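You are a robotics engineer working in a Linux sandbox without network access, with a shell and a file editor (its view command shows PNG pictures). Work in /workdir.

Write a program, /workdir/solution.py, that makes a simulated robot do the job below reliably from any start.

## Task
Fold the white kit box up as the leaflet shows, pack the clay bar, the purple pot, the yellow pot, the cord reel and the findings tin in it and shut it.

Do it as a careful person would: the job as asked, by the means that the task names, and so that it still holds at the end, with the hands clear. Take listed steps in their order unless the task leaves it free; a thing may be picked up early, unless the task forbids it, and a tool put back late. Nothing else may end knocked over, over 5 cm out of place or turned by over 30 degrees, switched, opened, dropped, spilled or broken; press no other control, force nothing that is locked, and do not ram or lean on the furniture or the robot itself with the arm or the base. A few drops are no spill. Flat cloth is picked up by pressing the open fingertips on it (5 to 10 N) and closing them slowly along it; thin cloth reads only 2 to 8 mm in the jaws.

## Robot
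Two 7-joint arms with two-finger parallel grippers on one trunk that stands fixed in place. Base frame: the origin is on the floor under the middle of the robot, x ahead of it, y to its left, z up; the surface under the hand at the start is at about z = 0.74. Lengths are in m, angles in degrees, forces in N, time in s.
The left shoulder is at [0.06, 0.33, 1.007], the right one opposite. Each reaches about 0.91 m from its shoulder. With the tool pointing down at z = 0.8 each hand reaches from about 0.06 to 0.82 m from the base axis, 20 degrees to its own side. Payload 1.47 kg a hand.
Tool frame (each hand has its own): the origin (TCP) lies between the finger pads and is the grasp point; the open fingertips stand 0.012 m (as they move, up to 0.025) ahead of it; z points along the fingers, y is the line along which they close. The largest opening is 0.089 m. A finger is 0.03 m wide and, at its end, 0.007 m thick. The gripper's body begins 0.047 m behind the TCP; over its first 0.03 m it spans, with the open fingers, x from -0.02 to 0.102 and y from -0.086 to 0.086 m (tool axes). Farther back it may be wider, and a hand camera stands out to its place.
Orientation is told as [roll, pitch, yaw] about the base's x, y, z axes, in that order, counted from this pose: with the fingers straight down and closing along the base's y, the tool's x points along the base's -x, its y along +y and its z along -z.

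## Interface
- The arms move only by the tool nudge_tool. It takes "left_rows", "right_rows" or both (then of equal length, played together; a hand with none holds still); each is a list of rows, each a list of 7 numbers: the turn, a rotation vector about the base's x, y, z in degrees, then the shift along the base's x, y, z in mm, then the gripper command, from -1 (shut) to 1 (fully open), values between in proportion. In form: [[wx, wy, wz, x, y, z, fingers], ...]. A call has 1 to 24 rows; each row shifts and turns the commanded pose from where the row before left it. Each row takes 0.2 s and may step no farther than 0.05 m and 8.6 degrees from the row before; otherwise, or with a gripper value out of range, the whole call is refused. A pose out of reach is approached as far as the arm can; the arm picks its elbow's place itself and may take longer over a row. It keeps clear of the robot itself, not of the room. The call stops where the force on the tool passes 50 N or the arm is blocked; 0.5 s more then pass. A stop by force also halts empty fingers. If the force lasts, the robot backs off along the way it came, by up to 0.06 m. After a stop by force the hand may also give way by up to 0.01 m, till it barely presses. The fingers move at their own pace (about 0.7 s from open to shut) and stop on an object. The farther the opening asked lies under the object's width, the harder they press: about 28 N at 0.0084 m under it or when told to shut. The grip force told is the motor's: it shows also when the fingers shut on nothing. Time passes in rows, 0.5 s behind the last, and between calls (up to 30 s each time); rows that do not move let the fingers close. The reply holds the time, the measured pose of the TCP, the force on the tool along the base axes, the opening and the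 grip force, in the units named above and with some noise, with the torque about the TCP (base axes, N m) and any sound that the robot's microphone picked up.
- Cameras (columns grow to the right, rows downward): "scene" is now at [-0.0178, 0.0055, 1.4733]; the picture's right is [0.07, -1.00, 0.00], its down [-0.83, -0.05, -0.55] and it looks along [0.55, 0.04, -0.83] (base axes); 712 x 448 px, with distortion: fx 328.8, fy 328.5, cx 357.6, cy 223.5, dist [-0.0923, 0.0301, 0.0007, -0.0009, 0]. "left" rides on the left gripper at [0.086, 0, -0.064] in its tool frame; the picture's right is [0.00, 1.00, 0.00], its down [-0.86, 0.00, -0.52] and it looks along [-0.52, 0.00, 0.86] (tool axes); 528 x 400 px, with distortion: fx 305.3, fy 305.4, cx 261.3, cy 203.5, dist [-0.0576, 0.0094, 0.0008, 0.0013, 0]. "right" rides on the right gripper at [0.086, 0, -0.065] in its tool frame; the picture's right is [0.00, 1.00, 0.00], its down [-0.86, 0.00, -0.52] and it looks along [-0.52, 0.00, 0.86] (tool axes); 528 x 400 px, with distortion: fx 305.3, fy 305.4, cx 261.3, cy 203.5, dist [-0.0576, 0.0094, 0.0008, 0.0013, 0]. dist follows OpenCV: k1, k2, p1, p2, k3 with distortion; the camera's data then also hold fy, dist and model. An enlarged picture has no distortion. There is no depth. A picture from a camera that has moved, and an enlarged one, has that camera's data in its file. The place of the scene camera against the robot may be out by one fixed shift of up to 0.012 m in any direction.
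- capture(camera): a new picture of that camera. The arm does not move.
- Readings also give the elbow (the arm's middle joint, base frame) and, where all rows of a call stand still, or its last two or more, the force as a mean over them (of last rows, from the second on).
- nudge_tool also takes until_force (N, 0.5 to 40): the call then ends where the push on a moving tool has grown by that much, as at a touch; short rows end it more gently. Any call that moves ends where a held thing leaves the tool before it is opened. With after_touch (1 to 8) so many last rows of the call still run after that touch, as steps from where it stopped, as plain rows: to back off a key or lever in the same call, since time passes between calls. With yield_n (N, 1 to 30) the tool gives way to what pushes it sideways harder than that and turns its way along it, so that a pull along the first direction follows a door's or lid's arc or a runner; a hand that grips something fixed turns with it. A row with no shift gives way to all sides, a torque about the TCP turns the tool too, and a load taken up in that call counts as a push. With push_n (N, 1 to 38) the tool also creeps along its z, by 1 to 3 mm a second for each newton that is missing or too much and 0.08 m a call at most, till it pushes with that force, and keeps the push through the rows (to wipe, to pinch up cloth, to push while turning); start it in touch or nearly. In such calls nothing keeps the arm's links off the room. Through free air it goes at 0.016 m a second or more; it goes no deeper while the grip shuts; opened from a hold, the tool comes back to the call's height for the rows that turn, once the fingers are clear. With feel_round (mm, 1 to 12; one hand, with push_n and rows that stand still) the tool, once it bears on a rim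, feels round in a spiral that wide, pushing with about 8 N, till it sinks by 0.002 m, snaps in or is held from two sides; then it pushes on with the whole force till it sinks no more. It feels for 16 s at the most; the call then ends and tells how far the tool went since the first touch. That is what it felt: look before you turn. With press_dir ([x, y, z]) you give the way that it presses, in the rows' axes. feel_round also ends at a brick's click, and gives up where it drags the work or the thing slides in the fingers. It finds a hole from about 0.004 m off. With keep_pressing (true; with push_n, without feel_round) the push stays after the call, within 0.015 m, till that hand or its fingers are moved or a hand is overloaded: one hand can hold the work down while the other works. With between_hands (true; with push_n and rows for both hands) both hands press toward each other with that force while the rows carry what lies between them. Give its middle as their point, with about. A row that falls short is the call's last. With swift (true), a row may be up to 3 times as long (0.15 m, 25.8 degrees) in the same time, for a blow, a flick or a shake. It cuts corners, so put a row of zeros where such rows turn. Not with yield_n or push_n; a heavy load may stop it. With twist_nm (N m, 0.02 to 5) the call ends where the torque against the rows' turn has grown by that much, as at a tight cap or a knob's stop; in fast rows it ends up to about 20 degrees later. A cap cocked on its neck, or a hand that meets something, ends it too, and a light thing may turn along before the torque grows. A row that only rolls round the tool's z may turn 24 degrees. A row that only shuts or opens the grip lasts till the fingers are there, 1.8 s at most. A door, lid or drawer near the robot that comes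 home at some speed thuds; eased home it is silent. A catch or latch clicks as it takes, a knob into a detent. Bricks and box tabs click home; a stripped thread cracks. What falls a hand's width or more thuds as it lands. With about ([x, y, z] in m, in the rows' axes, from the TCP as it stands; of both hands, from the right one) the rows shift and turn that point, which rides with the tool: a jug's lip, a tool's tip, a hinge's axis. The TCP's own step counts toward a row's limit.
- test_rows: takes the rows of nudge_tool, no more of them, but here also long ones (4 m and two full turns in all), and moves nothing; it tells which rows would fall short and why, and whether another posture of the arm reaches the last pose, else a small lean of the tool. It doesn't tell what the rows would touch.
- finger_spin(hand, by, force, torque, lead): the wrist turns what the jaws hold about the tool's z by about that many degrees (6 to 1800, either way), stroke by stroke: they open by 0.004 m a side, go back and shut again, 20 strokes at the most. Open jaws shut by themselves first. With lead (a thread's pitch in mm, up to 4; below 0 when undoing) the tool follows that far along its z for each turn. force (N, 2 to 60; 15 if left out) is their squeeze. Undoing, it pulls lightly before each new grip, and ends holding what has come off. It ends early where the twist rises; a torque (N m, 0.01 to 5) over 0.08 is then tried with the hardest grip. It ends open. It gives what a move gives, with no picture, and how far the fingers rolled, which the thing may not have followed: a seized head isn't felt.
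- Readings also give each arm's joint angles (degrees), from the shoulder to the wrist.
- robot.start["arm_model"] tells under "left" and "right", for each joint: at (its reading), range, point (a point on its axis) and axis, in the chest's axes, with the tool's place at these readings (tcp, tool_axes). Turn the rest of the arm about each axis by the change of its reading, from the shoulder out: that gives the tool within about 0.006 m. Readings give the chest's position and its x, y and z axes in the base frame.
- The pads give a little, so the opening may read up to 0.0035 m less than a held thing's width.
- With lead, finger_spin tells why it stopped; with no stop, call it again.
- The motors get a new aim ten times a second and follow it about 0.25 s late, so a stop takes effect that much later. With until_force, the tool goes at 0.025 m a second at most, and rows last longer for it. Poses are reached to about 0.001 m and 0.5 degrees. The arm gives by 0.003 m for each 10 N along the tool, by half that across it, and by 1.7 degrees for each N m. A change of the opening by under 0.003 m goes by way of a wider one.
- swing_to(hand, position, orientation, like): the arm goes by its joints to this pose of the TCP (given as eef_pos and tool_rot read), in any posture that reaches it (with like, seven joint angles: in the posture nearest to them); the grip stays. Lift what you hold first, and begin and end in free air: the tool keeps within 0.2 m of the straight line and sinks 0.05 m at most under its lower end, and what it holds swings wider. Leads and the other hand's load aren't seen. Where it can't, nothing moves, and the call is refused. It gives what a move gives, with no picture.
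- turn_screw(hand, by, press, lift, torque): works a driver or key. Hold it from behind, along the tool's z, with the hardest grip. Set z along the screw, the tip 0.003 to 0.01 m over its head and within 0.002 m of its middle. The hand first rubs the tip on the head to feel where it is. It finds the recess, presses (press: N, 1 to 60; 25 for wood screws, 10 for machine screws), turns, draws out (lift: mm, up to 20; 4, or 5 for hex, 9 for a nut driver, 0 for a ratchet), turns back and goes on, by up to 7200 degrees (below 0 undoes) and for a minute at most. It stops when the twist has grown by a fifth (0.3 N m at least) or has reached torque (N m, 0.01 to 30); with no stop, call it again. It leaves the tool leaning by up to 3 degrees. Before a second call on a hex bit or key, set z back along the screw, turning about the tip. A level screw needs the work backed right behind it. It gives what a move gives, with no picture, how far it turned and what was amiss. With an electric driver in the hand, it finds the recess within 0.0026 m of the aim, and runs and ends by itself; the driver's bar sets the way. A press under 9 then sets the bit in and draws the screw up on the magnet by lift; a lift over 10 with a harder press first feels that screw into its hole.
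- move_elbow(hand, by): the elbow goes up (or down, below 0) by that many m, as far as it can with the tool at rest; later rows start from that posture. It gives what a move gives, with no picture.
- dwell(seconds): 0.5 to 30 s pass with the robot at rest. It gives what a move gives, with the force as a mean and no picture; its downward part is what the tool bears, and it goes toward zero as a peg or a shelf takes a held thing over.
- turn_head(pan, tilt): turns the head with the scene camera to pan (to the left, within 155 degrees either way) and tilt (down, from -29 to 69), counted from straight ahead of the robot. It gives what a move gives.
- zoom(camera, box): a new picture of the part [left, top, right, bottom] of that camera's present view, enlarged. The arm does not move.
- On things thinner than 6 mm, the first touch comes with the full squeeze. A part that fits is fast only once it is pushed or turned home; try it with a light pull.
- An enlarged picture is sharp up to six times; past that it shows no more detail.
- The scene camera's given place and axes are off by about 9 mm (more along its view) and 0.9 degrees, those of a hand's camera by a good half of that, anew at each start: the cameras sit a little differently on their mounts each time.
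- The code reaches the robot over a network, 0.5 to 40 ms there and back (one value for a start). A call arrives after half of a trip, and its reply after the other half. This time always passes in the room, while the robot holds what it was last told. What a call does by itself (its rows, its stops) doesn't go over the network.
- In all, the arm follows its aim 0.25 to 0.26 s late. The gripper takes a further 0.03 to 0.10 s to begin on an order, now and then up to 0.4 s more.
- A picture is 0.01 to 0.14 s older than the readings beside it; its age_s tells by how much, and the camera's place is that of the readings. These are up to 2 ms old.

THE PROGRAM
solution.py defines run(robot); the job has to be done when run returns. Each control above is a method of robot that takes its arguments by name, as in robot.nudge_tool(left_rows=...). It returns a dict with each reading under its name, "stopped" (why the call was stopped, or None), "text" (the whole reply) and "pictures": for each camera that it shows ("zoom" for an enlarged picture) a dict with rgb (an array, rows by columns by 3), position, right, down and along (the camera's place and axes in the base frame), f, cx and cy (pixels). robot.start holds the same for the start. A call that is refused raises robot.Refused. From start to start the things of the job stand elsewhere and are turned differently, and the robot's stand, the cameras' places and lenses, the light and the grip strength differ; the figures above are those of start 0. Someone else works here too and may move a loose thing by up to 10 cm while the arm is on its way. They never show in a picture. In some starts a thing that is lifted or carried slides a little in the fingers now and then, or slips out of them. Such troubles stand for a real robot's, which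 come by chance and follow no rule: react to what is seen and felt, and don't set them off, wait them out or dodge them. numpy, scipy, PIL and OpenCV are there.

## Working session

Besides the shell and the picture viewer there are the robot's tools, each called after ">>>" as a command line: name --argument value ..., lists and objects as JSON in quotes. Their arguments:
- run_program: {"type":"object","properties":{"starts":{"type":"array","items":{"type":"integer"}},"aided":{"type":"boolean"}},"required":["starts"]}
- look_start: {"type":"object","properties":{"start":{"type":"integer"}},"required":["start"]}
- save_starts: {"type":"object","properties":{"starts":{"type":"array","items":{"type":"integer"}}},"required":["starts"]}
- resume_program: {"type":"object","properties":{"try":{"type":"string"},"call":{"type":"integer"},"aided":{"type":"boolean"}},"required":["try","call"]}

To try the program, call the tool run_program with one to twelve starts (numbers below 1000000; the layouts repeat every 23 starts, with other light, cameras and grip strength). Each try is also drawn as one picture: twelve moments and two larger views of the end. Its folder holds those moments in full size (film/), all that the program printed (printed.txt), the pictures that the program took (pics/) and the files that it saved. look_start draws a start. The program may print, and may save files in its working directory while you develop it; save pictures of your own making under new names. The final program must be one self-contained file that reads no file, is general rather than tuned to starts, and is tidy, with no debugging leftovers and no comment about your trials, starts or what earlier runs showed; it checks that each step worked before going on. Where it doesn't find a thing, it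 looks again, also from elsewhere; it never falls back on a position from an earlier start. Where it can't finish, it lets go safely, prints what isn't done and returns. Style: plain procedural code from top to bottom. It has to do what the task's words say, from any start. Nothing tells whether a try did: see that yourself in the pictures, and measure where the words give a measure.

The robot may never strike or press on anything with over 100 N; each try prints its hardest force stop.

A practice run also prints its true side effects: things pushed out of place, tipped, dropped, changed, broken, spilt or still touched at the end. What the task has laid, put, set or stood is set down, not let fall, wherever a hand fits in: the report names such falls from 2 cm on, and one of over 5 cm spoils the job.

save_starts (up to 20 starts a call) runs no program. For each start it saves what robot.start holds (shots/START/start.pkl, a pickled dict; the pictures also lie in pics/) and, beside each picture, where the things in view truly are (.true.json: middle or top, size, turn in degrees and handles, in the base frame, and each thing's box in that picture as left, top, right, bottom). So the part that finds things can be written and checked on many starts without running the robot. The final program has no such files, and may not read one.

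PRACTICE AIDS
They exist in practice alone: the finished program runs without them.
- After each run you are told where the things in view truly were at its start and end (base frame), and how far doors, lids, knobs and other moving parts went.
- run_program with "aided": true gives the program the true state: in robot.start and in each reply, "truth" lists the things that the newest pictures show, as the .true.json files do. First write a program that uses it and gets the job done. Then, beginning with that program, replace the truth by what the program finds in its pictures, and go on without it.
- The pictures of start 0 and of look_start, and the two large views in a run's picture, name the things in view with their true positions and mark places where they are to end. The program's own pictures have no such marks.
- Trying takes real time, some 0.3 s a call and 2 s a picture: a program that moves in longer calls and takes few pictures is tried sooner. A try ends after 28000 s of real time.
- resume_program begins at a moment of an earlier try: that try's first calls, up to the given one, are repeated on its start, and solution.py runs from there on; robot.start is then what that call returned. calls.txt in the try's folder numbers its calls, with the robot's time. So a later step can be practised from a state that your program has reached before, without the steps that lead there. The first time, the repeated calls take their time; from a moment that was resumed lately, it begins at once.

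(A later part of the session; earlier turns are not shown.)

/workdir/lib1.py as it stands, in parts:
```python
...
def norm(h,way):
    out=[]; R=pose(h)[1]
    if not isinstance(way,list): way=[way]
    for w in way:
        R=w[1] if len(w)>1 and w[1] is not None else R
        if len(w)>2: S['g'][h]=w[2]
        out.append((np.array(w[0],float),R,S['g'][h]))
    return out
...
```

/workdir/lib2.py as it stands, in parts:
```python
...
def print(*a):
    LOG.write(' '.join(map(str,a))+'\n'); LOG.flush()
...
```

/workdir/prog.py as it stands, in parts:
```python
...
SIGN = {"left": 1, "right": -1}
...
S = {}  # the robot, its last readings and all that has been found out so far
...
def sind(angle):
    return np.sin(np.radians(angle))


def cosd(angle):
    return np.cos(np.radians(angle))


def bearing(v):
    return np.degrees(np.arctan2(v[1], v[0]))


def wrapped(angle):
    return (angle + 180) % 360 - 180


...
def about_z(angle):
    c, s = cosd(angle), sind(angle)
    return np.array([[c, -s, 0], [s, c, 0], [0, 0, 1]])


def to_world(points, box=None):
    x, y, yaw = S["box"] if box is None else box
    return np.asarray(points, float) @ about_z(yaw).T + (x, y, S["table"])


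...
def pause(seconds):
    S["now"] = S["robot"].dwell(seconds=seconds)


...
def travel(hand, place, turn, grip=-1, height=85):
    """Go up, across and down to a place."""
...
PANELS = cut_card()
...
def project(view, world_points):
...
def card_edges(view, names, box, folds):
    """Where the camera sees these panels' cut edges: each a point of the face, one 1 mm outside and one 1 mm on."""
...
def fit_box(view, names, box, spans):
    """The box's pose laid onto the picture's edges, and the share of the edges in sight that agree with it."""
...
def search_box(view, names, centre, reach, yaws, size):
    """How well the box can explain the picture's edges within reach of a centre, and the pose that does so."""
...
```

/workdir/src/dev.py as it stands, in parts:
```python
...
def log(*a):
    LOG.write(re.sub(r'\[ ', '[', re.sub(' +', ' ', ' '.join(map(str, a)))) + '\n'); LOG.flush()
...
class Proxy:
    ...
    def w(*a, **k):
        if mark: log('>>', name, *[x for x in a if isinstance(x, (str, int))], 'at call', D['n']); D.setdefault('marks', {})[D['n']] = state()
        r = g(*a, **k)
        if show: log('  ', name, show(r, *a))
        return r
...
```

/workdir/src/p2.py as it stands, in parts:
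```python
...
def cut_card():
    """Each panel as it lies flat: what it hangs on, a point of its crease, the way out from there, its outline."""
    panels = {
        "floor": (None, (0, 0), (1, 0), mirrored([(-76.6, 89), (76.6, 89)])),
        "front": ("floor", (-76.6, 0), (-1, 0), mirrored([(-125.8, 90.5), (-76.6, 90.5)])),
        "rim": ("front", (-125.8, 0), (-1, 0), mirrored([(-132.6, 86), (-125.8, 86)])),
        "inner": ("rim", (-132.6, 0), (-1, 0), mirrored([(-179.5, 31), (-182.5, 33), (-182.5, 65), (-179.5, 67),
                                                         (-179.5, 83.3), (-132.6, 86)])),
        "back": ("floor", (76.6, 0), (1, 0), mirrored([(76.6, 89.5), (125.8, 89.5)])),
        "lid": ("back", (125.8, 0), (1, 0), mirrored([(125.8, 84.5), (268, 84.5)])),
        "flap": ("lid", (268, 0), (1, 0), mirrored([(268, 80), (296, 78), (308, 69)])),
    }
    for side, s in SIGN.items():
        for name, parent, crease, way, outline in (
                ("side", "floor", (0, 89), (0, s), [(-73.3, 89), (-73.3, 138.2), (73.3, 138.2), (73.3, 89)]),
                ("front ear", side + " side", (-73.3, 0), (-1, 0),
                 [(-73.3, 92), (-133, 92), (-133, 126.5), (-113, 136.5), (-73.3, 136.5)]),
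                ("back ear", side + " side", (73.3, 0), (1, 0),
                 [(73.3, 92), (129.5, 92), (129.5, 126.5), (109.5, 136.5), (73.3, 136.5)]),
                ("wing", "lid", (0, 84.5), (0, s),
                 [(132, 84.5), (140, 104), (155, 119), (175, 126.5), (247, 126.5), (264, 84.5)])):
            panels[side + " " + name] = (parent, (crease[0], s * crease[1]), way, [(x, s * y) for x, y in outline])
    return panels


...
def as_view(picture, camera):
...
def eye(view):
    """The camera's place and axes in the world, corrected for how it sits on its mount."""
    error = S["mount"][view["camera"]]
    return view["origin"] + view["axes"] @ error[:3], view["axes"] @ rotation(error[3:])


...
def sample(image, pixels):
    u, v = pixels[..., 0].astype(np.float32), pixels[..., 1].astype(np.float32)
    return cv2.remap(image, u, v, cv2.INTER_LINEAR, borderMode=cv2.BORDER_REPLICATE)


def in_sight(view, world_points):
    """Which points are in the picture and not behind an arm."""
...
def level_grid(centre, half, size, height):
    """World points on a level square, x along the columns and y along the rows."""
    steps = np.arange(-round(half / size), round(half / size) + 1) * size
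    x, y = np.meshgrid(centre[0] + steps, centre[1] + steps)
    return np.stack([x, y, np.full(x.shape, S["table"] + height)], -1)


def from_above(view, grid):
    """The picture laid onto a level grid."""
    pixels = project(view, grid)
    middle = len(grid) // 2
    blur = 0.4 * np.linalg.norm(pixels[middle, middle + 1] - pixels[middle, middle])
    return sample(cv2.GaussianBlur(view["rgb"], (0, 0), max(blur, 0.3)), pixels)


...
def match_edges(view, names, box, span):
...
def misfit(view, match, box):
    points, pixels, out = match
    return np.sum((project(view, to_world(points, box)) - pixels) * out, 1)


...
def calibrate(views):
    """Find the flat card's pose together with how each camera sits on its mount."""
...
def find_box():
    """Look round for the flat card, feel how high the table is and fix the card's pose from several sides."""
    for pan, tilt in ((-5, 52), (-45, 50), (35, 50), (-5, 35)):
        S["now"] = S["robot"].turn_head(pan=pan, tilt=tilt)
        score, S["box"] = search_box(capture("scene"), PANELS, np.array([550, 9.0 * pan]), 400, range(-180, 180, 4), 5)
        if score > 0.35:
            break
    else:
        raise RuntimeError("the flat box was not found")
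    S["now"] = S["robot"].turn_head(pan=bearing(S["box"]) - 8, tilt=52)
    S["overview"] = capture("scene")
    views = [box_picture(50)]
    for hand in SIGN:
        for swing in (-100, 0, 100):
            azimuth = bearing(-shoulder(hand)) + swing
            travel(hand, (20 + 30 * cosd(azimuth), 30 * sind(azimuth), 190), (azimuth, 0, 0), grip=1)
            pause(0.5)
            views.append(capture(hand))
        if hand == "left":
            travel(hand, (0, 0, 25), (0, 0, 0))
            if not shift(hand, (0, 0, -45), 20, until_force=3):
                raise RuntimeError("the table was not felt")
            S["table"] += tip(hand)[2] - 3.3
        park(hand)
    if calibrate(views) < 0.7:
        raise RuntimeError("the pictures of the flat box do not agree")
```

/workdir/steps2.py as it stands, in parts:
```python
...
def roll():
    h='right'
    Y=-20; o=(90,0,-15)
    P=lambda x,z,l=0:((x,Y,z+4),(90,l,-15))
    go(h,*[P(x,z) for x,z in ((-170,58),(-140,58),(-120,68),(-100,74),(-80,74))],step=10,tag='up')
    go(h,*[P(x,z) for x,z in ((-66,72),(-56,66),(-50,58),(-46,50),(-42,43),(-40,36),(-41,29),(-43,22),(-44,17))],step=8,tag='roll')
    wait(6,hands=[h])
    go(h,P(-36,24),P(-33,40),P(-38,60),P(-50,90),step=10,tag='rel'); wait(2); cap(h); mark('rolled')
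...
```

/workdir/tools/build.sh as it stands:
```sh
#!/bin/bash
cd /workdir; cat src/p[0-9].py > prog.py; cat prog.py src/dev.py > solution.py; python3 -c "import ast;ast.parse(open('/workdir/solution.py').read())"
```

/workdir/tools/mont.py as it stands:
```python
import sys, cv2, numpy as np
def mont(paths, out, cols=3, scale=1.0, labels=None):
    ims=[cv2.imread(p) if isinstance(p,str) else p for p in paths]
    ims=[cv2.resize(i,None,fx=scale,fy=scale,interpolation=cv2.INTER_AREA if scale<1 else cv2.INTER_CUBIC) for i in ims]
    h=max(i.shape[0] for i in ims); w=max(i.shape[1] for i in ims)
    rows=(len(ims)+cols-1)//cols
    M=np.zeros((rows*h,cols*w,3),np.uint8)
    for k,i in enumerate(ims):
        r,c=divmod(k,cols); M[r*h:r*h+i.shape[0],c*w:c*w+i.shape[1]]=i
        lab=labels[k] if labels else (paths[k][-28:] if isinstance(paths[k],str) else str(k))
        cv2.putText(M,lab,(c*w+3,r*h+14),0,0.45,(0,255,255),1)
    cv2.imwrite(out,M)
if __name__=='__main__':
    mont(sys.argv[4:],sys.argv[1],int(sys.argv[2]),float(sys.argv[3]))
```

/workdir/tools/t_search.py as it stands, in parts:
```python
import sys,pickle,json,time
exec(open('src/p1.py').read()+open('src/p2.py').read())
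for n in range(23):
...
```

```bash
cd /workdir; for d in runs/045_*; do echo == $d; grep -v "search_box" $d/log.txt | cut -c1-200| tail -8; done; grep search_box runs/045_start17/log.txt; ls -la runs/045_start1 runs/045_start1/pics | head -60
```

```text
== runs/045_start1
23 [48] run/find_box/pause: 
25 [52] find_box/travel/move: R[42.1 20.1 189.7] f[0. 1.2 0. ] w89 
26 [53] run/find_box/pause: 
28 [57] find_box/travel/move: R[-3.9 18.4 189.3] f[0.1 0.1 -0.6] w89 
29 [58] run/find_box/pause: 
31 [63] park/travel/move: R[-81.5 -344.6 340.2] f[0.2 0.8 0.8] 
 calibrate 0.77 box[449.8 14.9 5.2] err[-2.2 -7.1 8.2] table740.0 [71.4 1.2 1.1 -0.7 -5.5 -6.6] [-6.5 -1.2 2.7 -0.1 4. -7.1] [-15.1 -0.5 -4.6 -0.7 3.9 -6.8]
END real 63
== runs/045_start14
23 [48] run/find_box/pause: 
25 [52] find_box/travel/move: R[45.4 17.3 190.3] f[-0.3 0.3 0.2] w89 
26 [53] run/find_box/pause: 
28 [57] find_box/travel/move: R[0.5 20. 191.4] f[-0.6 0.3 -0.2] w89 
29 [58] run/find_box/pause: 
31 [63] park/travel/move: R[-132. -361.7 338.9] f[0.1 -0.9 1. ] 
 calibrate 0.80 box[470.1 43.4 3.9] err[-0.9 -0.6 0.9] table740.1 [10.3 -5. -4.9 -0.9 -0.8 -0.1] [3.8 4.9 -1.6 -0.6 0. -0.7] [-2.7 8.6 -6.1 0.4 -0.1 -0.7]
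END real 64
== runs/045_start17
23 [47] run/find_box/pause: 
25 [51] find_box/travel/move: R[49.4 -11.2 190.8] f[-0.1 -0.3 -0.2] w89 
26 [52] run/find_box/pause: 
28 [56] find_box/travel/move: R[26.3 29.1 190. ] f[-1.2 0.3 0.4] w89 
29 [57] run/find_box/pause: 
31 [62] park/travel/move: R[-555.4 -27.2 340.7] f[-0.1 0.3 -1.1] 
 calibrate 0.81 box[608.6 191. 64.3] err[0.6 -0. 0.3] table740.1 [-8.1 5.4 -7.6 1. -0.2 -0.6] [2.3 2.6 7.4 0.1 -0.2 -0.6] [8.3 0.8 2.8 0.2 0.2 -0.6]
END real 61
 search_box 0.61 [600. 180. 64.]
 search_box 0.47 [597.5 177.5 64. ]
 search_box 0.33 [610. 192.5 64. ]
 search_box 0.38 [610. 190. 64.]
 search_box 0.42 [607.5 192.5 64. ]
 search_box 0.43 [615. 202.5 63. ]
 search_box 0.39 [602.5 200. 64. ]
 search_box 0.52 [602.5 187.5 64. ]
runs/045_start1:
total 7980
drwxr-xr-x  4 agent agent    4096 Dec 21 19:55 .
drwxr-xr-x 47 agent agent    4096 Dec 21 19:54 ..
-rw-r--r--  1 agent agent     573 Jan  1  1970 calls.txt
-rw-r--r--  1 agent agent 6734037 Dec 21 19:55 data.pkl
drwxr-xr-x  2 agent agent    4096 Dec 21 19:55 film
-rw-r--r--  1 agent agent 1379475 Jan  1  1970 film.png
-rw-r--r--  1 agent agent    1648 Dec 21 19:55 log.txt
drwxr-xr-x  2 agent agent    4096 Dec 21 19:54 pics
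-rw-r--r--  1 agent agent       0 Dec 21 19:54 printed.txt
-rw-r--r--  1 agent agent   28196 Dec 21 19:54 solution.py

runs/045_start1/pics:
total 3556
drwxr-xr-x 2 agent agent   4096 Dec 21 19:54 .
drwxr-xr-x 4 agent agent   4096 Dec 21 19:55 ..
-rw-r--r-- 1 agent agent    271 Jan  1  1970 000_left.json
-rw-r--r-- 1 agent agent 238512 Jan  1  1970 000_left.png
-rw-r--r-- 1 agent agent    273 Jan  1  1970 000_right.json
-rw-r--r-- 1 agent agent 269283 Jan  1  1970 000_right.png
-rw-r--r-- 1 agent agent    277 Jan  1  1970 000_scene.json
-rw-r--r-- 1 agent agent 389030 Jan  1  1970 000_scene.png
-rw-r--r-- 1 agent agent    278 Jan  1  1970 007_scene.json
-rw-r--r-- 1 agent agent 388775 Jan  1  1970 007_scene.png
-rw-r--r-- 1 agent agent    280 Jan  1  1970 010_scene.json
-rw-r--r-- 1 agent agent 387431 Jan  1  1970 010_scene.png
-rw-r--r-- 1 agent agent    201 Jan  1  1970 011_zoom.json
-rw-r--r-- 1 agent agent 369534 Jan  1  1970 011_zoom.png
-rw-r--r-- 1 agent agent    276 Jan  1  1970 015_left.json
-rw-r--r-- 1 agent agent 253023 Jan  1  1970 015_left.png
-rw-r--r-- 1 agent agent    276 Jan  1  1970 019_left.json
-rw-r--r-- 1 agent agent 240454 Jan  1  1970 019_left.png
-rw-r--r-- 1 agent agent    281 Jan  1  1970 022_left.json
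-rw-r--r-- 1 agent agent 249428 Jan  1  1970 022_left.png
-rw-r--r-- 1 agent agent    281 Jan  1  1970 031_right.json
-rw-r--r-- 1 agent agent 248553 Jan  1  1970 031_right.png
-rw-r--r-- 1 agent agent    280 Jan  1  1970 035_right.json
-rw-r--r-- 1 agent agent 259445 Jan  1  1970 035_right.png
-rw-r--r-- 1 agent agent    277 Jan  1  1970 038_right.json
-rw-r--r-- 1 agent agent 271036 Jan  1  1970 038_right.png
```

```bash
cd /workdir; cat > tools/ld.py <<'EOF'
import sys,pickle,json,time,glob,copy
sys.path.insert(0,'/workdir/tools')
from mont import mont
exec(open('/workdir/prog.py').read())
np.set_printoptions(precision=1, suppress=True, linewidth=200)
TN = {'left side':'left side','right side':'right side','left front ear':'left front ear','right front ear':'right front ear','left back ear':'left back ear','right back ear':'right back ear','front wall':'front','wall top':'rim','inner wall':'inner','back wall':'back','lid':'lid','lid flap':'flap','left lid wing':'left wing','right lid wing':'right wing'}
def load(d):
    D=pickle.load(open(d+'/data.pkl','rb'))
    for v in D['views']: v['view']['rgb']=v['view']['rgb'].astype(np.float32)
    return D
def use(st): S.clear(); S.update(copy.deepcopy(st))
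def overlay(v,box=None,names=None,k=1.5,folds=None):
    box=S['box'] if box is None else box
    im=cv2.resize(v['rgb'].astype(np.uint8)[:,:,::-1],None,fx=k,fy=k,interpolation=cv2.INTER_CUBIC)
    m=card_edges(v,names or PANELS,box,folds or S['folds'])
    for p in project(v,to_world(m[:,0],box)): cv2.circle(im,tuple((((p+.5)*k-.5)*16).astype(int).tolist()),12,(0,0,255),-1,cv2.LINE_AA,4)
    return im
def tbox(T):
    b=T['white kit box']; return np.array([b['centre'][0]*1000,b['centre'][1]*1000,wrapped(b['yaw']+90)])
EOF
cat > /tmp/a.py <<'EOF'
exec(open('/workdir/tools/ld.py').read())
D=load('runs/045_start1'); use(D['views'][-1]['state']); ims=[]
for e in D['views'][2:]:
    v=e['view']
    sc,rough=search_box(v, PANELS, S["box"], 55, S["box"][2] + np.arange(-5, 5.1, 1), 2.5)
    p,q=fit_box(v,PANELS,rough,(10,7)); print(v['camera'],round(sc,2),rough,p,round(q,2))
    ims.append(overlay(v,p,k=1))
mont(ims,'view/a.png',3,1.0)
EOF
python3 /tmp/a.py
```

```text
scene 0.61 [482.5  10.   -3. ] [483.3   9.1  -3.3] 0.26
left 0.44 [460.   17.5  -3. ] [459.5  17.7  -3.3] 0.6
left 0.44 [457.5  30.   -3. ] [458.1  28.5  -2.9] 0.45
left 0.48 [445.   27.5  -3. ] [442.6  27.7  -3.2] 0.43
right 0.42 [452.5  20.   -3. ] [454.6  21.3  -3.8] 0.2
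right 0.46 [455.   22.5  -3. ] [456.7  21.3  -2.1] 0.27
right 0.41 [447.5  25.   -3. ] [447.7  22.4  -3.4] 0.28
```

View /workdir/view/a.png

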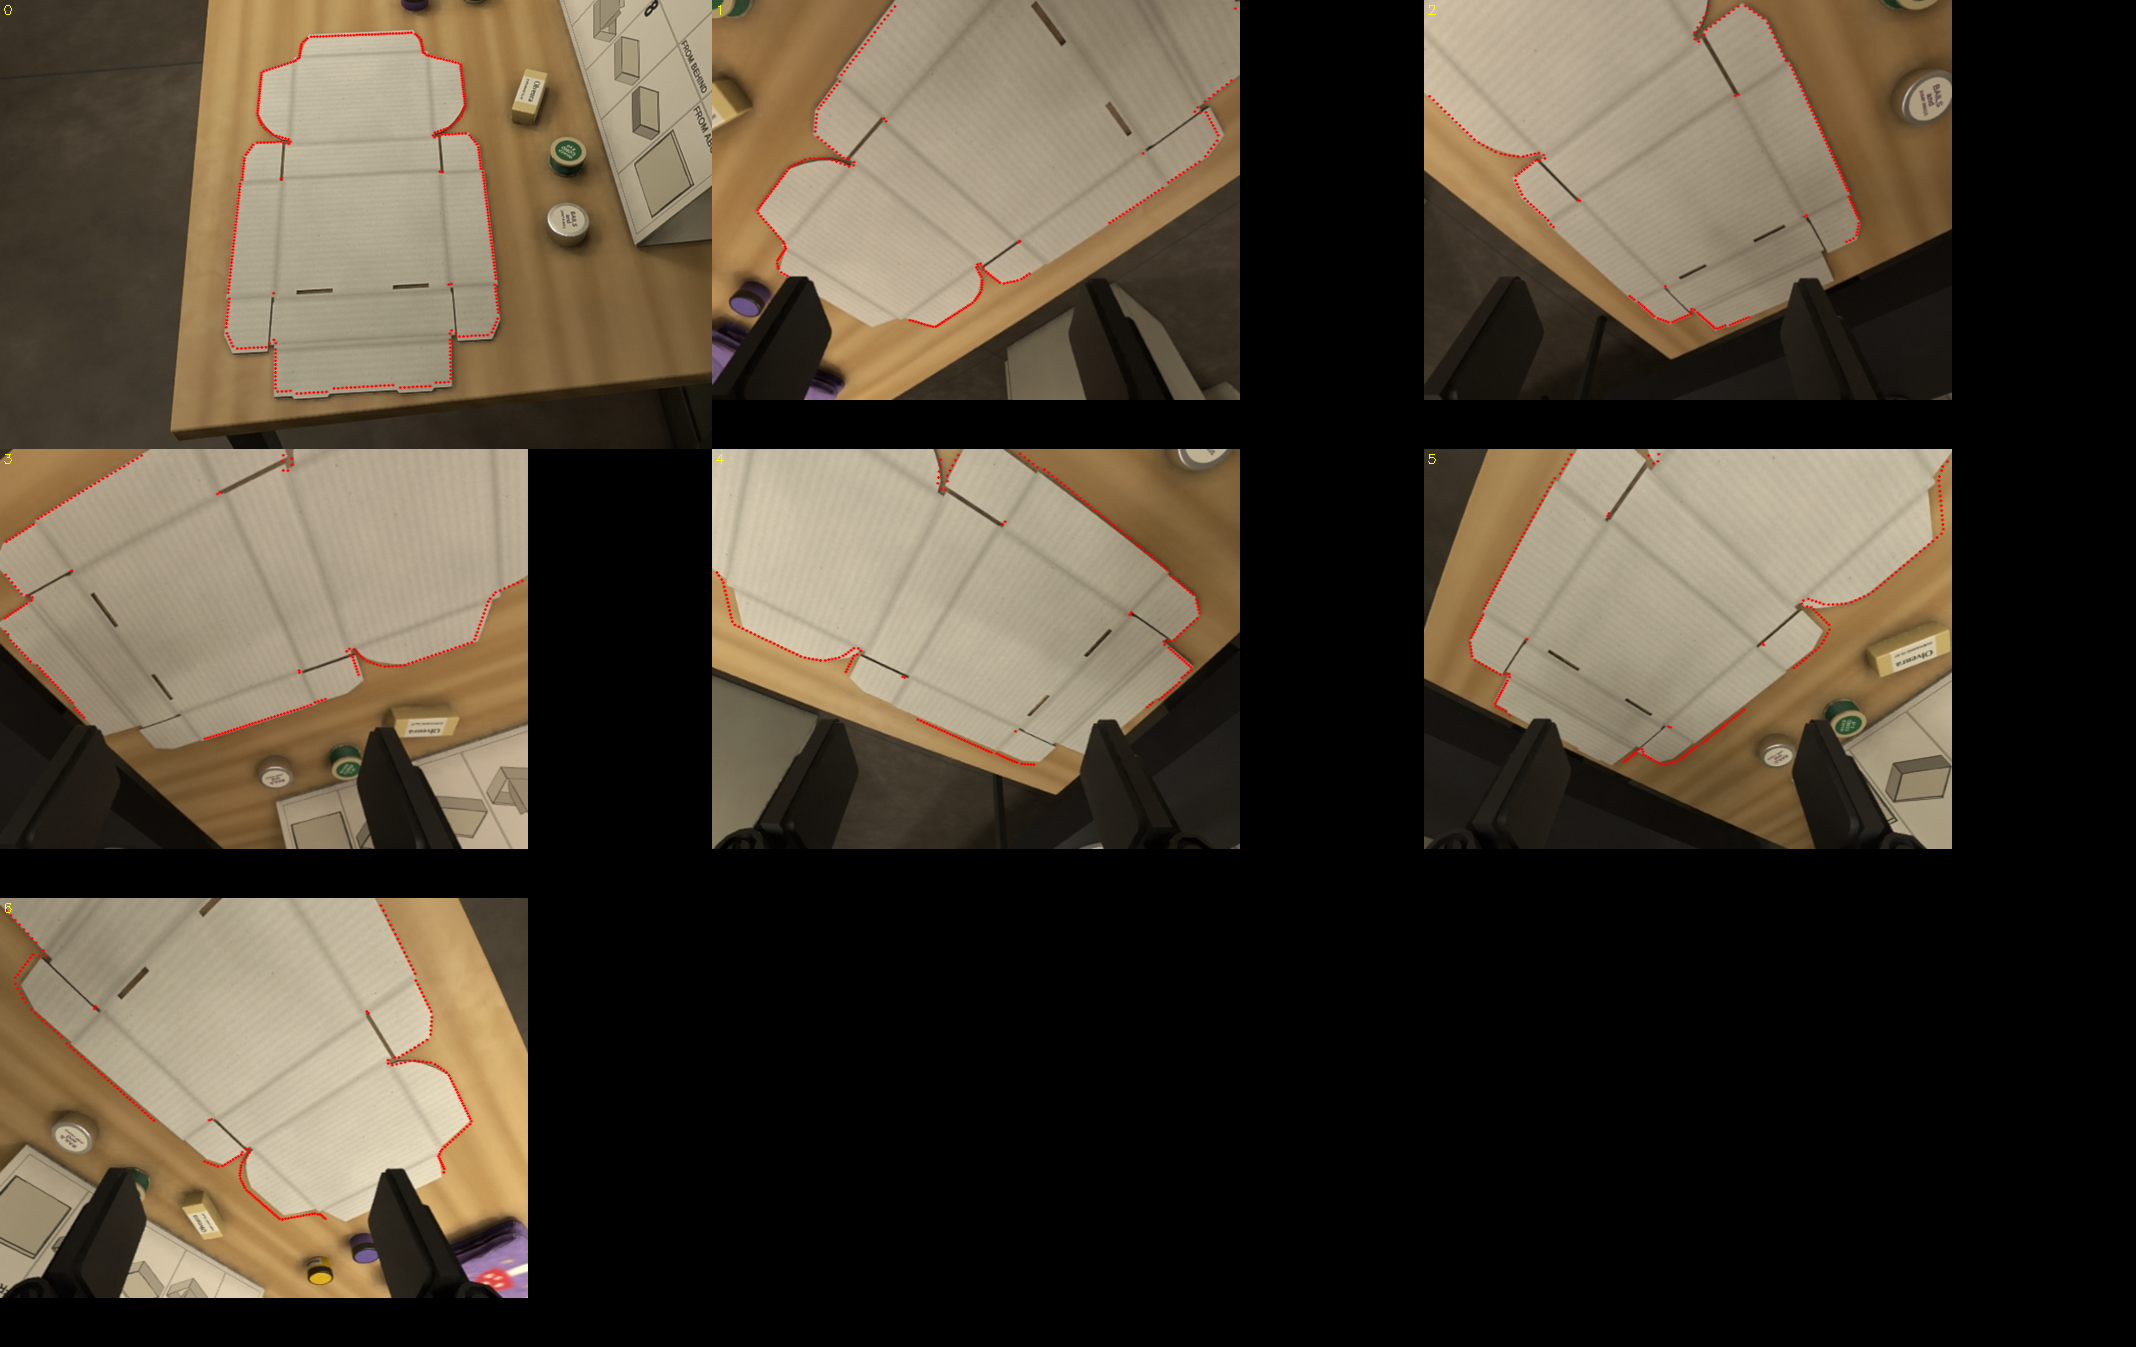

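```bash
cd /workdir; cat > /tmp/a.py <<'EOF'
exec(open('/workdir/tools/ld.py').read())
acc=[]
for d in ('runs/045_start14','runs/045_start17','runs/045_start1'):
    D=load(d); use(D['end'])
    X,Y=np.meshgrid(np.arange(-200,330,.4),np.arange(150,-150,-.4)); G=to_world(np.stack([X,Y,X*0+3],-1))
    num=0;den=0
    for e in D['views'][2:]:
        v=e['view']; w=in_sight(v,G)*(v['focus'][0]/np.linalg.norm(G-eye(v)[0],axis=-1))**4
        im=sample(v['rgb'],project(v,G)); im=im/np.median(im[250:500,400:900][w[250:500,400:900]>0],0)*200
        num=num+im*w[...,None]; den=den+w
    acc.append(num/(den[...,None]+1e-9))
im=np.mean(acc[:2],0); im=(im+im[::-1])/2
im=np.clip(im[:400,:,::-1],0,255).astype(np.uint8); im=cv2.resize(im,None,fx=1.5,fy=1.5,interpolation=cv2.INTER_CUBIC)
for n,p in PANELS.items():
    o=np.array(p[3]); px=np.c_[((o[:,0]+200)/.4+.5)*1.5-.5,((150-o[:,1])/.4+.5)*1.5-.5]
    cv2.polylines(im,[(px*16).astype(np.int32)],True,(0,0,255),1,cv2.LINE_AA,4)
cv2.imwrite('view/a.png',im)
EOF
python3 /tmp/a.py
```

```text
(no output)
```

View /workdir/view/a.png

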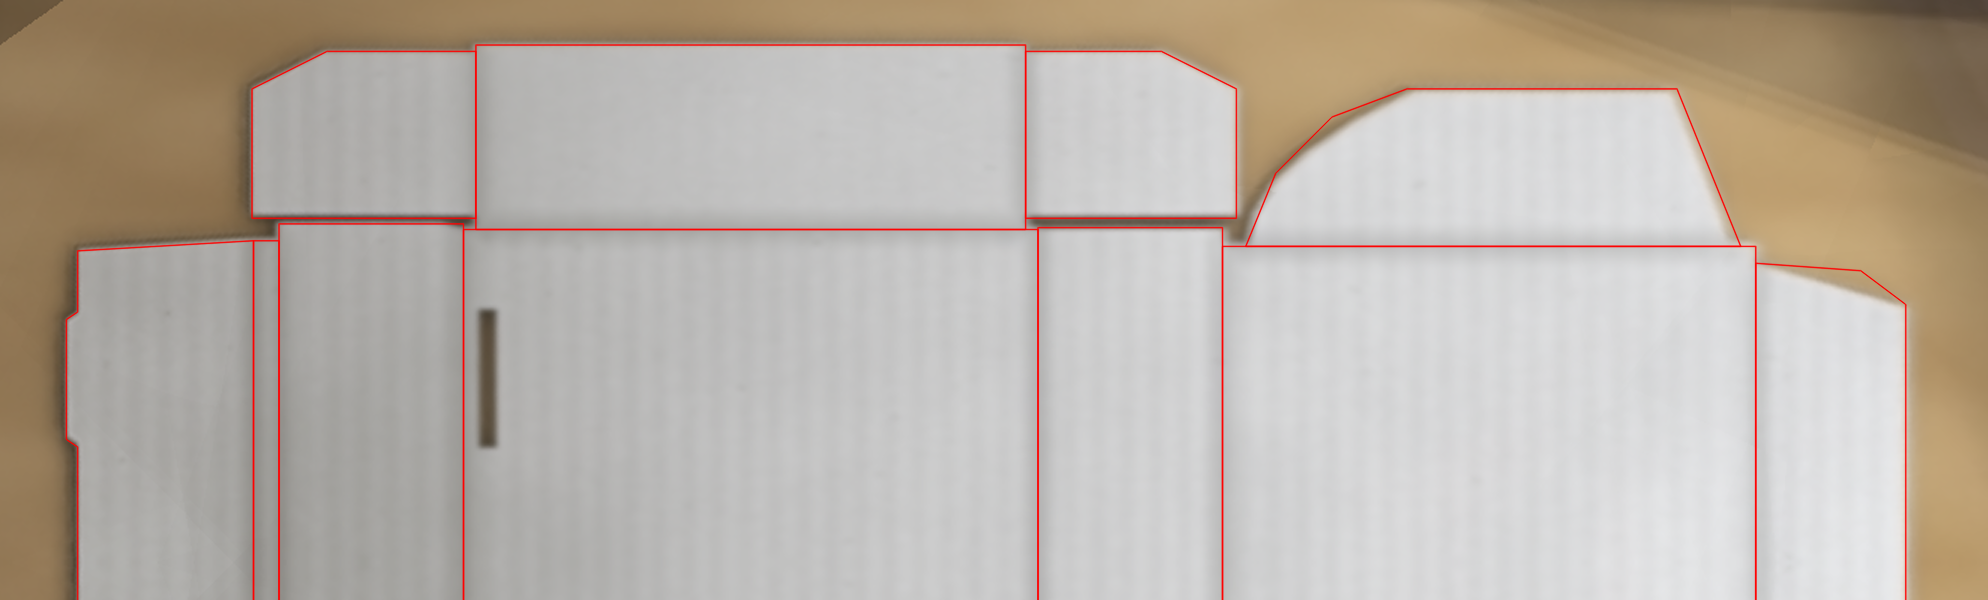

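```bash
cd /workdir; python3 - <<'EOF'
s=open('src/p2.py').read()
s=s.replace("[(268, 80), (296, 78), (308, 69)]","[(268, 80), (308, 69)]").replace("[(132, 84.5), (140, 104), (155, 119), (175, 126.5), (247, 126.5), (264, 84.5)]","[(132, 84.5), (137, 99), (147, 111), (160, 120), (176, 126), (246, 126), (263, 84.5)]")
open('src/p2.py','w').write(s)
EOF
tools/build.sh; cat > /tmp/a.py <<'EOF'
exec(open('/workdir/tools/ld.py').read())
R={}
for d in ('runs/045_start14','runs/045_start17'):
    D=load(d); use(D['views'][-1]['state']); vs=[e['view'] for e in D['views'][2:]]
    print(calibrate(vs),S['box'])
    for v in vs:
        m=match_edges(v,PANELS,S['box'],3); r=-misfit(v,m,S['box'])
        for p,x in zip(m[0],r):
            best=None
            for n,P in PANELS.items():
                if 'right' in n: continue
                o=np.array(P[3]); q=np.array([p[0],abs(p[1])])
                for a,b in zip(o,np.roll(o,-1,0)):
                    t=np.clip((q-a)@(b-a)/((b-a)@(b-a)),0,1); dd=np.linalg.norm(a+t*(b-a)-q)
                    if dd<0.01: best=(n,tuple(a.tolist()),tuple(b.tolist()))
            R.setdefault(best,[]).append(x)
for k,v in sorted(R.items(),key=str): print(k,len(v),round(np.median(v),2),round(np.std(v),2))
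EOF
python3 /tmp/a.py
```

```text
0.8953414167198468 [470.5  43.2   4.3]
0.8795698924731182 [608.8 191.3  64.2]
('back', (125.8, 89.5), (125.8, -89.5)) 22 0.72 0.76
('flap', (268, 80), (308, 69)) 107 -0.33 0.41
('flap', (308, 69), (308, -69)) 148 0.31 0.88
('floor', (-76.6, 89.0), (76.6, 89.0)) 24 0.38 0.19
('front', (-125.8, -90.5), (-125.8, 90.5)) 16 0.68 0.56
('inner', (-179.5, -31.0), (-179.5, 31.0)) 69 -0.0 0.52
('inner', (-179.5, 67.0), (-179.5, 83.3)) 49 0.04 0.69
('inner', (-179.5, 83.3), (-132.6, 86.0)) 154 0.4 0.27
('inner', (-182.5, 33.0), (-182.5, 65.0)) 84 0.06 0.69
('left back ear', (109.5, 136.5), (73.3, 136.5)) 135 -0.22 0.17
('left back ear', (129.5, 126.5), (109.5, 136.5)) 80 -0.13 0.35
('left back ear', (129.5, 92.0), (129.5, 126.5)) 145 0.18 0.68
('left back ear', (73.3, 92.0), (129.5, 92.0)) 34 -0.46 0.15
('left front ear', (-113.0, 136.5), (-73.3, 136.5)) 181 -0.13 0.24
('left front ear', (-133.0, 126.5), (-113.0, 136.5)) 83 0.07 0.41
('left front ear', (-133.0, 92.0), (-133.0, 126.5)) 115 0.22 0.64
('left front ear', (-73.3, 92.0), (-133.0, 92.0)) 15 -0.51 0.21
('left side', (-73.3, 138.2), (73.3, 138.2)) 659 0.03 0.17
('left side', (-73.3, 89.0), (-73.3, 138.2)) 23 0.74 0.74
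('left side', (73.3, 138.2), (73.3, 89.0)) 27 -0.13 0.76
('left wing', (132.0, 84.5), (137.0, 99.0)) 62 0.41 0.77
('left wing', (137.0, 99.0), (147.0, 111.0)) 54 -1.09 0.69
('left wing', (147.0, 111.0), (160.0, 120.0)) 54 -2.3 0.47
('left wing', (160.0, 120.0), (176.0, 126.0)) 72 -1.75 0.64
('left wing', (176.0, 126.0), (246.0, 126.0)) 291 -0.3 0.27
('left wing', (246.0, 126.0), (263.0, 84.5)) 163 -0.18 0.65
('lid', (125.8, 84.5), (268.0, 84.5)) 34 0.66 0.38
('lid', (268.0, 84.5), (268.0, -84.5)) 11 0.04 0.86
('rim', (-132.6, 86.0), (-125.8, 86.0)) 15 0.44 0.3
```

```bash
cd /workdir; python3 - <<'EOF'
s=open('src/p2.py').read()
s=s.replace("[(132, 84.5), (137, 99), (147, 111), (160, 120), (176, 126), (246, 126), (263, 84.5)]","[(131.5, 84.5), (137, 98.5), (148.5, 109.5), (161, 118), (178, 125.7), (246, 125.7), (263, 84.5)]")
old=s[s.index("        for swing in (-100, 0, 100):"):s.index("            pause(0.5)\n            views")]
s=s.replace(old,'''        for ahead, aside, swing in ((-70, 0, 90), (90, 0, 90), (10, -30, -90)):
            place = about_z(bearing(S["box"]) - S["box"][2]) @ (ahead, aside * SIGN[hand], 210)
            travel(hand, place, (swing * -SIGN[hand] - S["box"][2], 0, 0), grip=1)
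''')
open('src/p2.py','w').write(s)
EOF
tools/build.sh; cat > /tmp/a.py <<'EOF'
exec(open('/workdir/tools/ld.py').read())
ims=[]
H={'clay bar':22,'purple pot':25,'yellow pot':25,'cord reel':24,'findings tin':20}
for d in ('runs/045_start14','runs/045_start17','runs/045_start1'):
    D=load(d); use(D['end']); T=D['views'][1]['truth']
    for k in (1,2):
      v=D['views'][k]['view']
      for n,h in H.items():
        c=np.array(T[n]['centre'])*1000
        im=from_above(v,level_grid(c,50,0.5,h)); ims.append(np.clip(im[::-1,:,::-1],0,255).astype(np.uint8))
mont(ims,'view/a.png',10,0.9)
EOF
python3 /tmp/a.py
```

```text
(no output)
```

View /workdir/view/a.png

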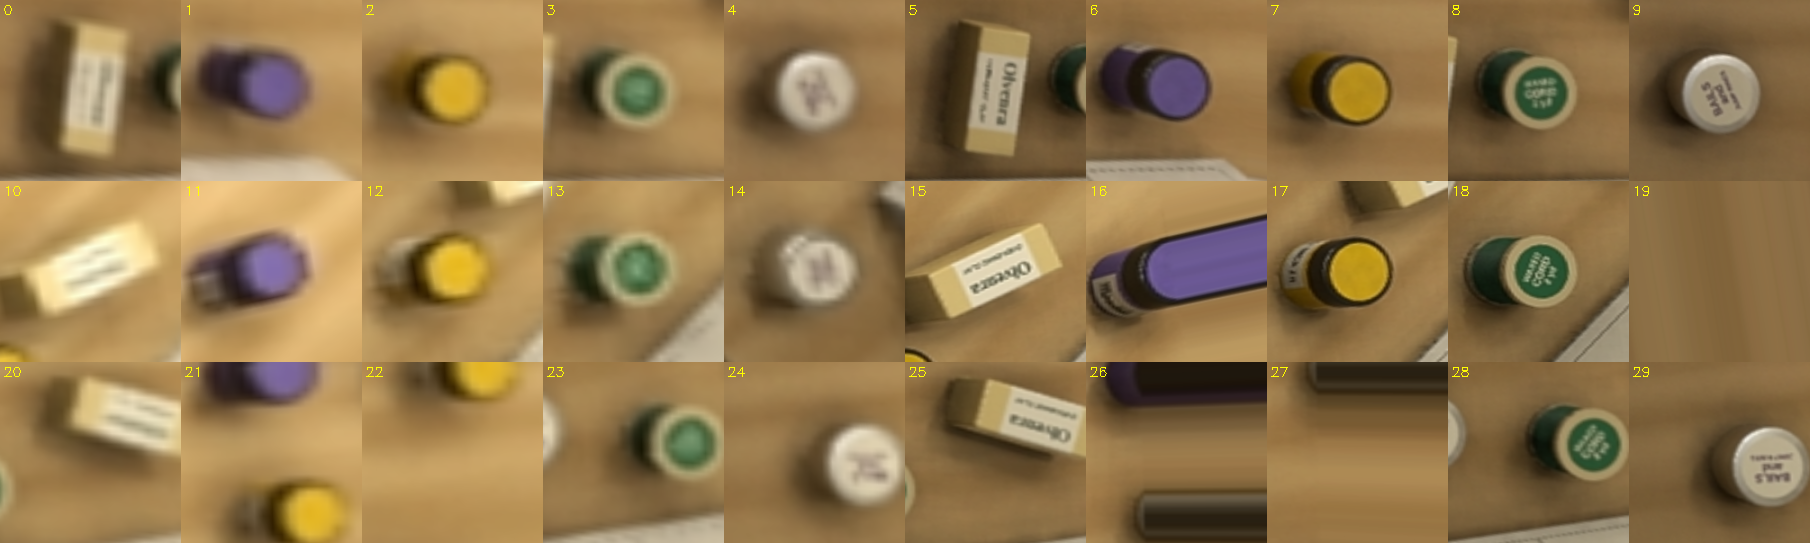

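```bash
cd /workdir; cat > src/p3.py <<'EOF'


# ---------------------------------------------------------------- seeing the things

WOOD, CARD = (165, 128, 78), (200, 190, 168)
THINGS = {  # length, width, height; size of the patch on top; colours of patch, top and side
    "clay bar": ((70, 28, 22), (44, 27), (190, 178, 152), (190, 160, 92), (105, 82, 42)),
    "findings tin": ((44, 44, 20), (35, 35), (178, 165, 148), (150, 138, 120), (95, 75, 52)),
    "cord reel": ((40, 40, 24), (30, 30), (58, 110, 68), (175, 152, 105), (22, 48, 26)),
    "purple pot": ((39, 39, 25), (33, 33), (102, 76, 135), (42, 32, 32), (52, 38, 55)),
    "yellow pot": ((39, 39, 25), (33, 33), (205, 158, 28), (45, 35, 22), (80, 60, 25)),
}


def tones(rgb):
    """Brightness and two hues, in which light and colour cast are mere offsets."""
    red, green, blue = np.moveaxis(np.log(np.asarray(rgb, np.float32) + 20), -1, 0)
    return np.stack([0.7 * green, 2.5 * (red - green), 1.5 * (blue - green)], -1).astype(np.float32)


def likeness(name, yaw, slant, ground, size):
    """How a thing looks on a level grid at the height of its top, seen at a slant."""
    (length, width, height), patch, patch_colour, top_colour, side_colour = THINGS[name]
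    steps = np.arange(-round((length / 2 + 9) / size), round((length / 2 + 9) / size) + 1) * size
    grid = np.stack(np.meshgrid(steps, steps), -1)
    image = np.zeros((*grid.shape[:2], 3)) + ground
    layers = [(slant * drop, (length, width), side_colour) for drop in np.linspace(height, 0, 8)]
    for middle, extent, colour in layers + [(0, (length, width), top_colour), (0, patch, patch_colour)]:
        local = abs((grid - middle) @ about_z(yaw)[:2, :2])
        if length == width:
            outside = np.linalg.norm(local, axis=-1) - extent[0] / 2
        else:
            outside = np.max(local - np.divide(extent, 2), -1)
        image += (colour - image) * np.clip(0.5 - outside / size, 0, 1)[..., None]
    return tones(cv2.GaussianBlur(image, (0, 0), 0.8))


def match_thing(view, name, centre, reach, size, yaws, ground=WOOD, shun=()):
    """How well the thing fits at its best place within reach of a world point, and that place with its yaw."""
    length, width, height = THINGS[name][0]
    rim = round((length / 2 + 9) / size)
    grid = level_grid(centre, (round(reach / size) + rim) * size, size, height)
    image = tones(cv2.GaussianBlur(from_above(view, grid), (0, 0), 0.6))
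    grid = grid[rim:-rim, rim:-rim]
    allowed = in_sight(view, grid)
    for place in shun:
        allowed &= np.linalg.norm(grid[..., :2] - place[:2], axis=-1) > 28
    ray = eye(view)[0] - grid[len(grid) // 2, len(grid) // 2]
    best = (0, np.array([*centre[:2], 0]))
    for yaw in yaws if length != width else [0]:
        shape = likeness(name, yaw, ray[:2] / (ray[2] + height), ground, size)
        misses = cv2.matchTemplate(image, shape, cv2.TM_CCOEFF_NORMED)
        gain = cv2.matchTemplate(image, shape, cv2.TM_CCOEFF) / np.sum((shape - shape.mean((0, 1))) ** 2)
        _, score, _, (column, row) = cv2.minMaxLoc(misses * np.clip(gain / 0.6, 0, 1) * allowed)
        if score > best[0]:
            best = (score, np.array([*grid[row, column, :2], yaw]))
    return best
EOF
tools/build.sh; cat > /tmp/a.py <<'EOF'
exec(open('/workdir/tools/ld.py').read())
for n in range(23):
    st=pickle.load(open(f'shots/{n}/start.pkl','rb'))
    T={t['name']:t for t in json.load(open(f'shots/{n}/pics/000_scene.true.json'))['things']}
    S.update(now=st,table=740,box=np.zeros(3),mount={c:np.zeros(6) for c in ('scene','left','right')},folds={k:0 for k in PANELS})
    v=as_view(st['pictures']['scene'],'scene'); b=tbox(T); s=f'{n} '; t=time.time()
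    for name in THINGS:
        if name not in T: s+=' --- |'; continue
        c=np.array(T[name]['centre'][:2])*1000
        sc,p=match_thing(v,name,b[:2]+(80,-130),400,2.5,range(0,180,12))
        s1,p1=match_thing(v,name,c,42,2.5,range(0,180,12))
        s2,p2=match_thing(v,name,b[:2]+(80,-130),400,2.5,range(0,180,12),shun=[p1]+[p1+(20*cosd(a),20*sind(a),0) for a in range(0,360,60)])
        s+=f" {s1:.2f}/{s2:.2f}{'' if np.linalg.norm(p[:2]-c)<48 else '!'}{'' if in_sight(v,np.array([[*c,760.]]))[0] else 'h'} |"
    print(s,round(time.time()-t,1))
EOF
python3 /tmp/a.py
```

```text
0  0.86/0.75 | 0.84/0.66 | 0.73/0.14 | 0.93/0.21 | 0.83/0.13 | 16.4
1  0.85/0.76 | 0.87/0.67 | 0.65/0.15 | 0.92/0.15 | 0.81/0.12 | 17.2
2  0.88/0.75 | 0.84/0.69 | 0.72/0.14 | 0.92/0.19 | 0.87/0.12 | 15.5
3  0.89/0.74 | 0.88/0.73 | 0.58/0.12 | 0.93/0.24 | 0.86/0.13 | 15.0
4  0.76/0.74! | 0.76/0.62 | 0.74/0.12 | 0.13/0.17!h | 0.85/0.18 | 15.1
5  0.85/0.77 | 0.87/0.63 | 0.74/0.12 | 0.90/0.22 | 0.84/0.12 | 16.4
6  0.82/0.75 | 0.85/0.65 | 0.69/0.12 | 0.92/0.18 | 0.83/0.12 | 16.1
7  0.89/0.74 | 0.83/0.72 | 0.65/0.11 | 0.80/0.21 | 0.86/0.12 | 16.1
8  0.86/0.75 | 0.89/0.63 | 0.84/0.12 | 0.90/0.22 | 0.85/0.13 | 15.9
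9  0.02/0.63!h | 0.71/0.36h | 0.14/0.07!h | 0.00/0.17!h | 0.83/0.12 | 16.1
10  0.78/0.78 | 0.89/0.67 | 0.61/0.11 | 0.89/0.20 | 0.67/0.14 | 15.6
11  0.90/0.74 | 0.88/0.77 | 0.73/0.12 | 0.90/0.14 | 0.86/0.10 | 15.7
12  0.72/0.75! | 0.89/0.69 | 0.73/0.13 | 0.07/0.16!h | 0.86/0.10 | 15.1
13  0.81/0.75 | 0.86/0.67 | 0.87/0.11 | 0.90/0.22 | 0.87/0.13 | 12.1
14  0.01/0.46!h | 0.00/0.66!h | 0.40/0.08h | 0.92/0.13 | 0.81/0.17 | 15.1
15  0.77/0.77 | 0.89/0.64 | 0.60/0.12 | 0.90/0.20 | 0.85/0.15 | 16.0
16  0.88/0.48 | 0.00/0.72!h | 0.86/0.13h | 0.93/0.24 | 0.88/0.13 | 14.9
17  0.88/0.72 | 0.87/0.69 | 0.66/0.14 | 0.89/0.13 | 0.85/0.12 | 15.3
18  0.86/0.77 | 0.89/0.74 | 0.68/0.12 | 0.91/0.17 | 0.86/0.18 | 15.8
19  0.88/0.71 | 0.89/0.69 | 0.75/0.16 | 0.92/0.28 | 0.84/0.15 | 16.6
20  0.85/0.57 | 0.00/0.71!h | 0.74/0.12 | 0.93/0.21 | 0.84/0.13 | 15.8
21  0.88/0.63 | 0.86/0.75 | 0.00/0.11!h | 0.00/0.16!h | 0.74/0.10 | 17.2
22  0.85/0.51 | 0.00/0.65!h | 0.00/0.30!h | 0.89/0.39 | 0.84/0.19 | 10.6
```

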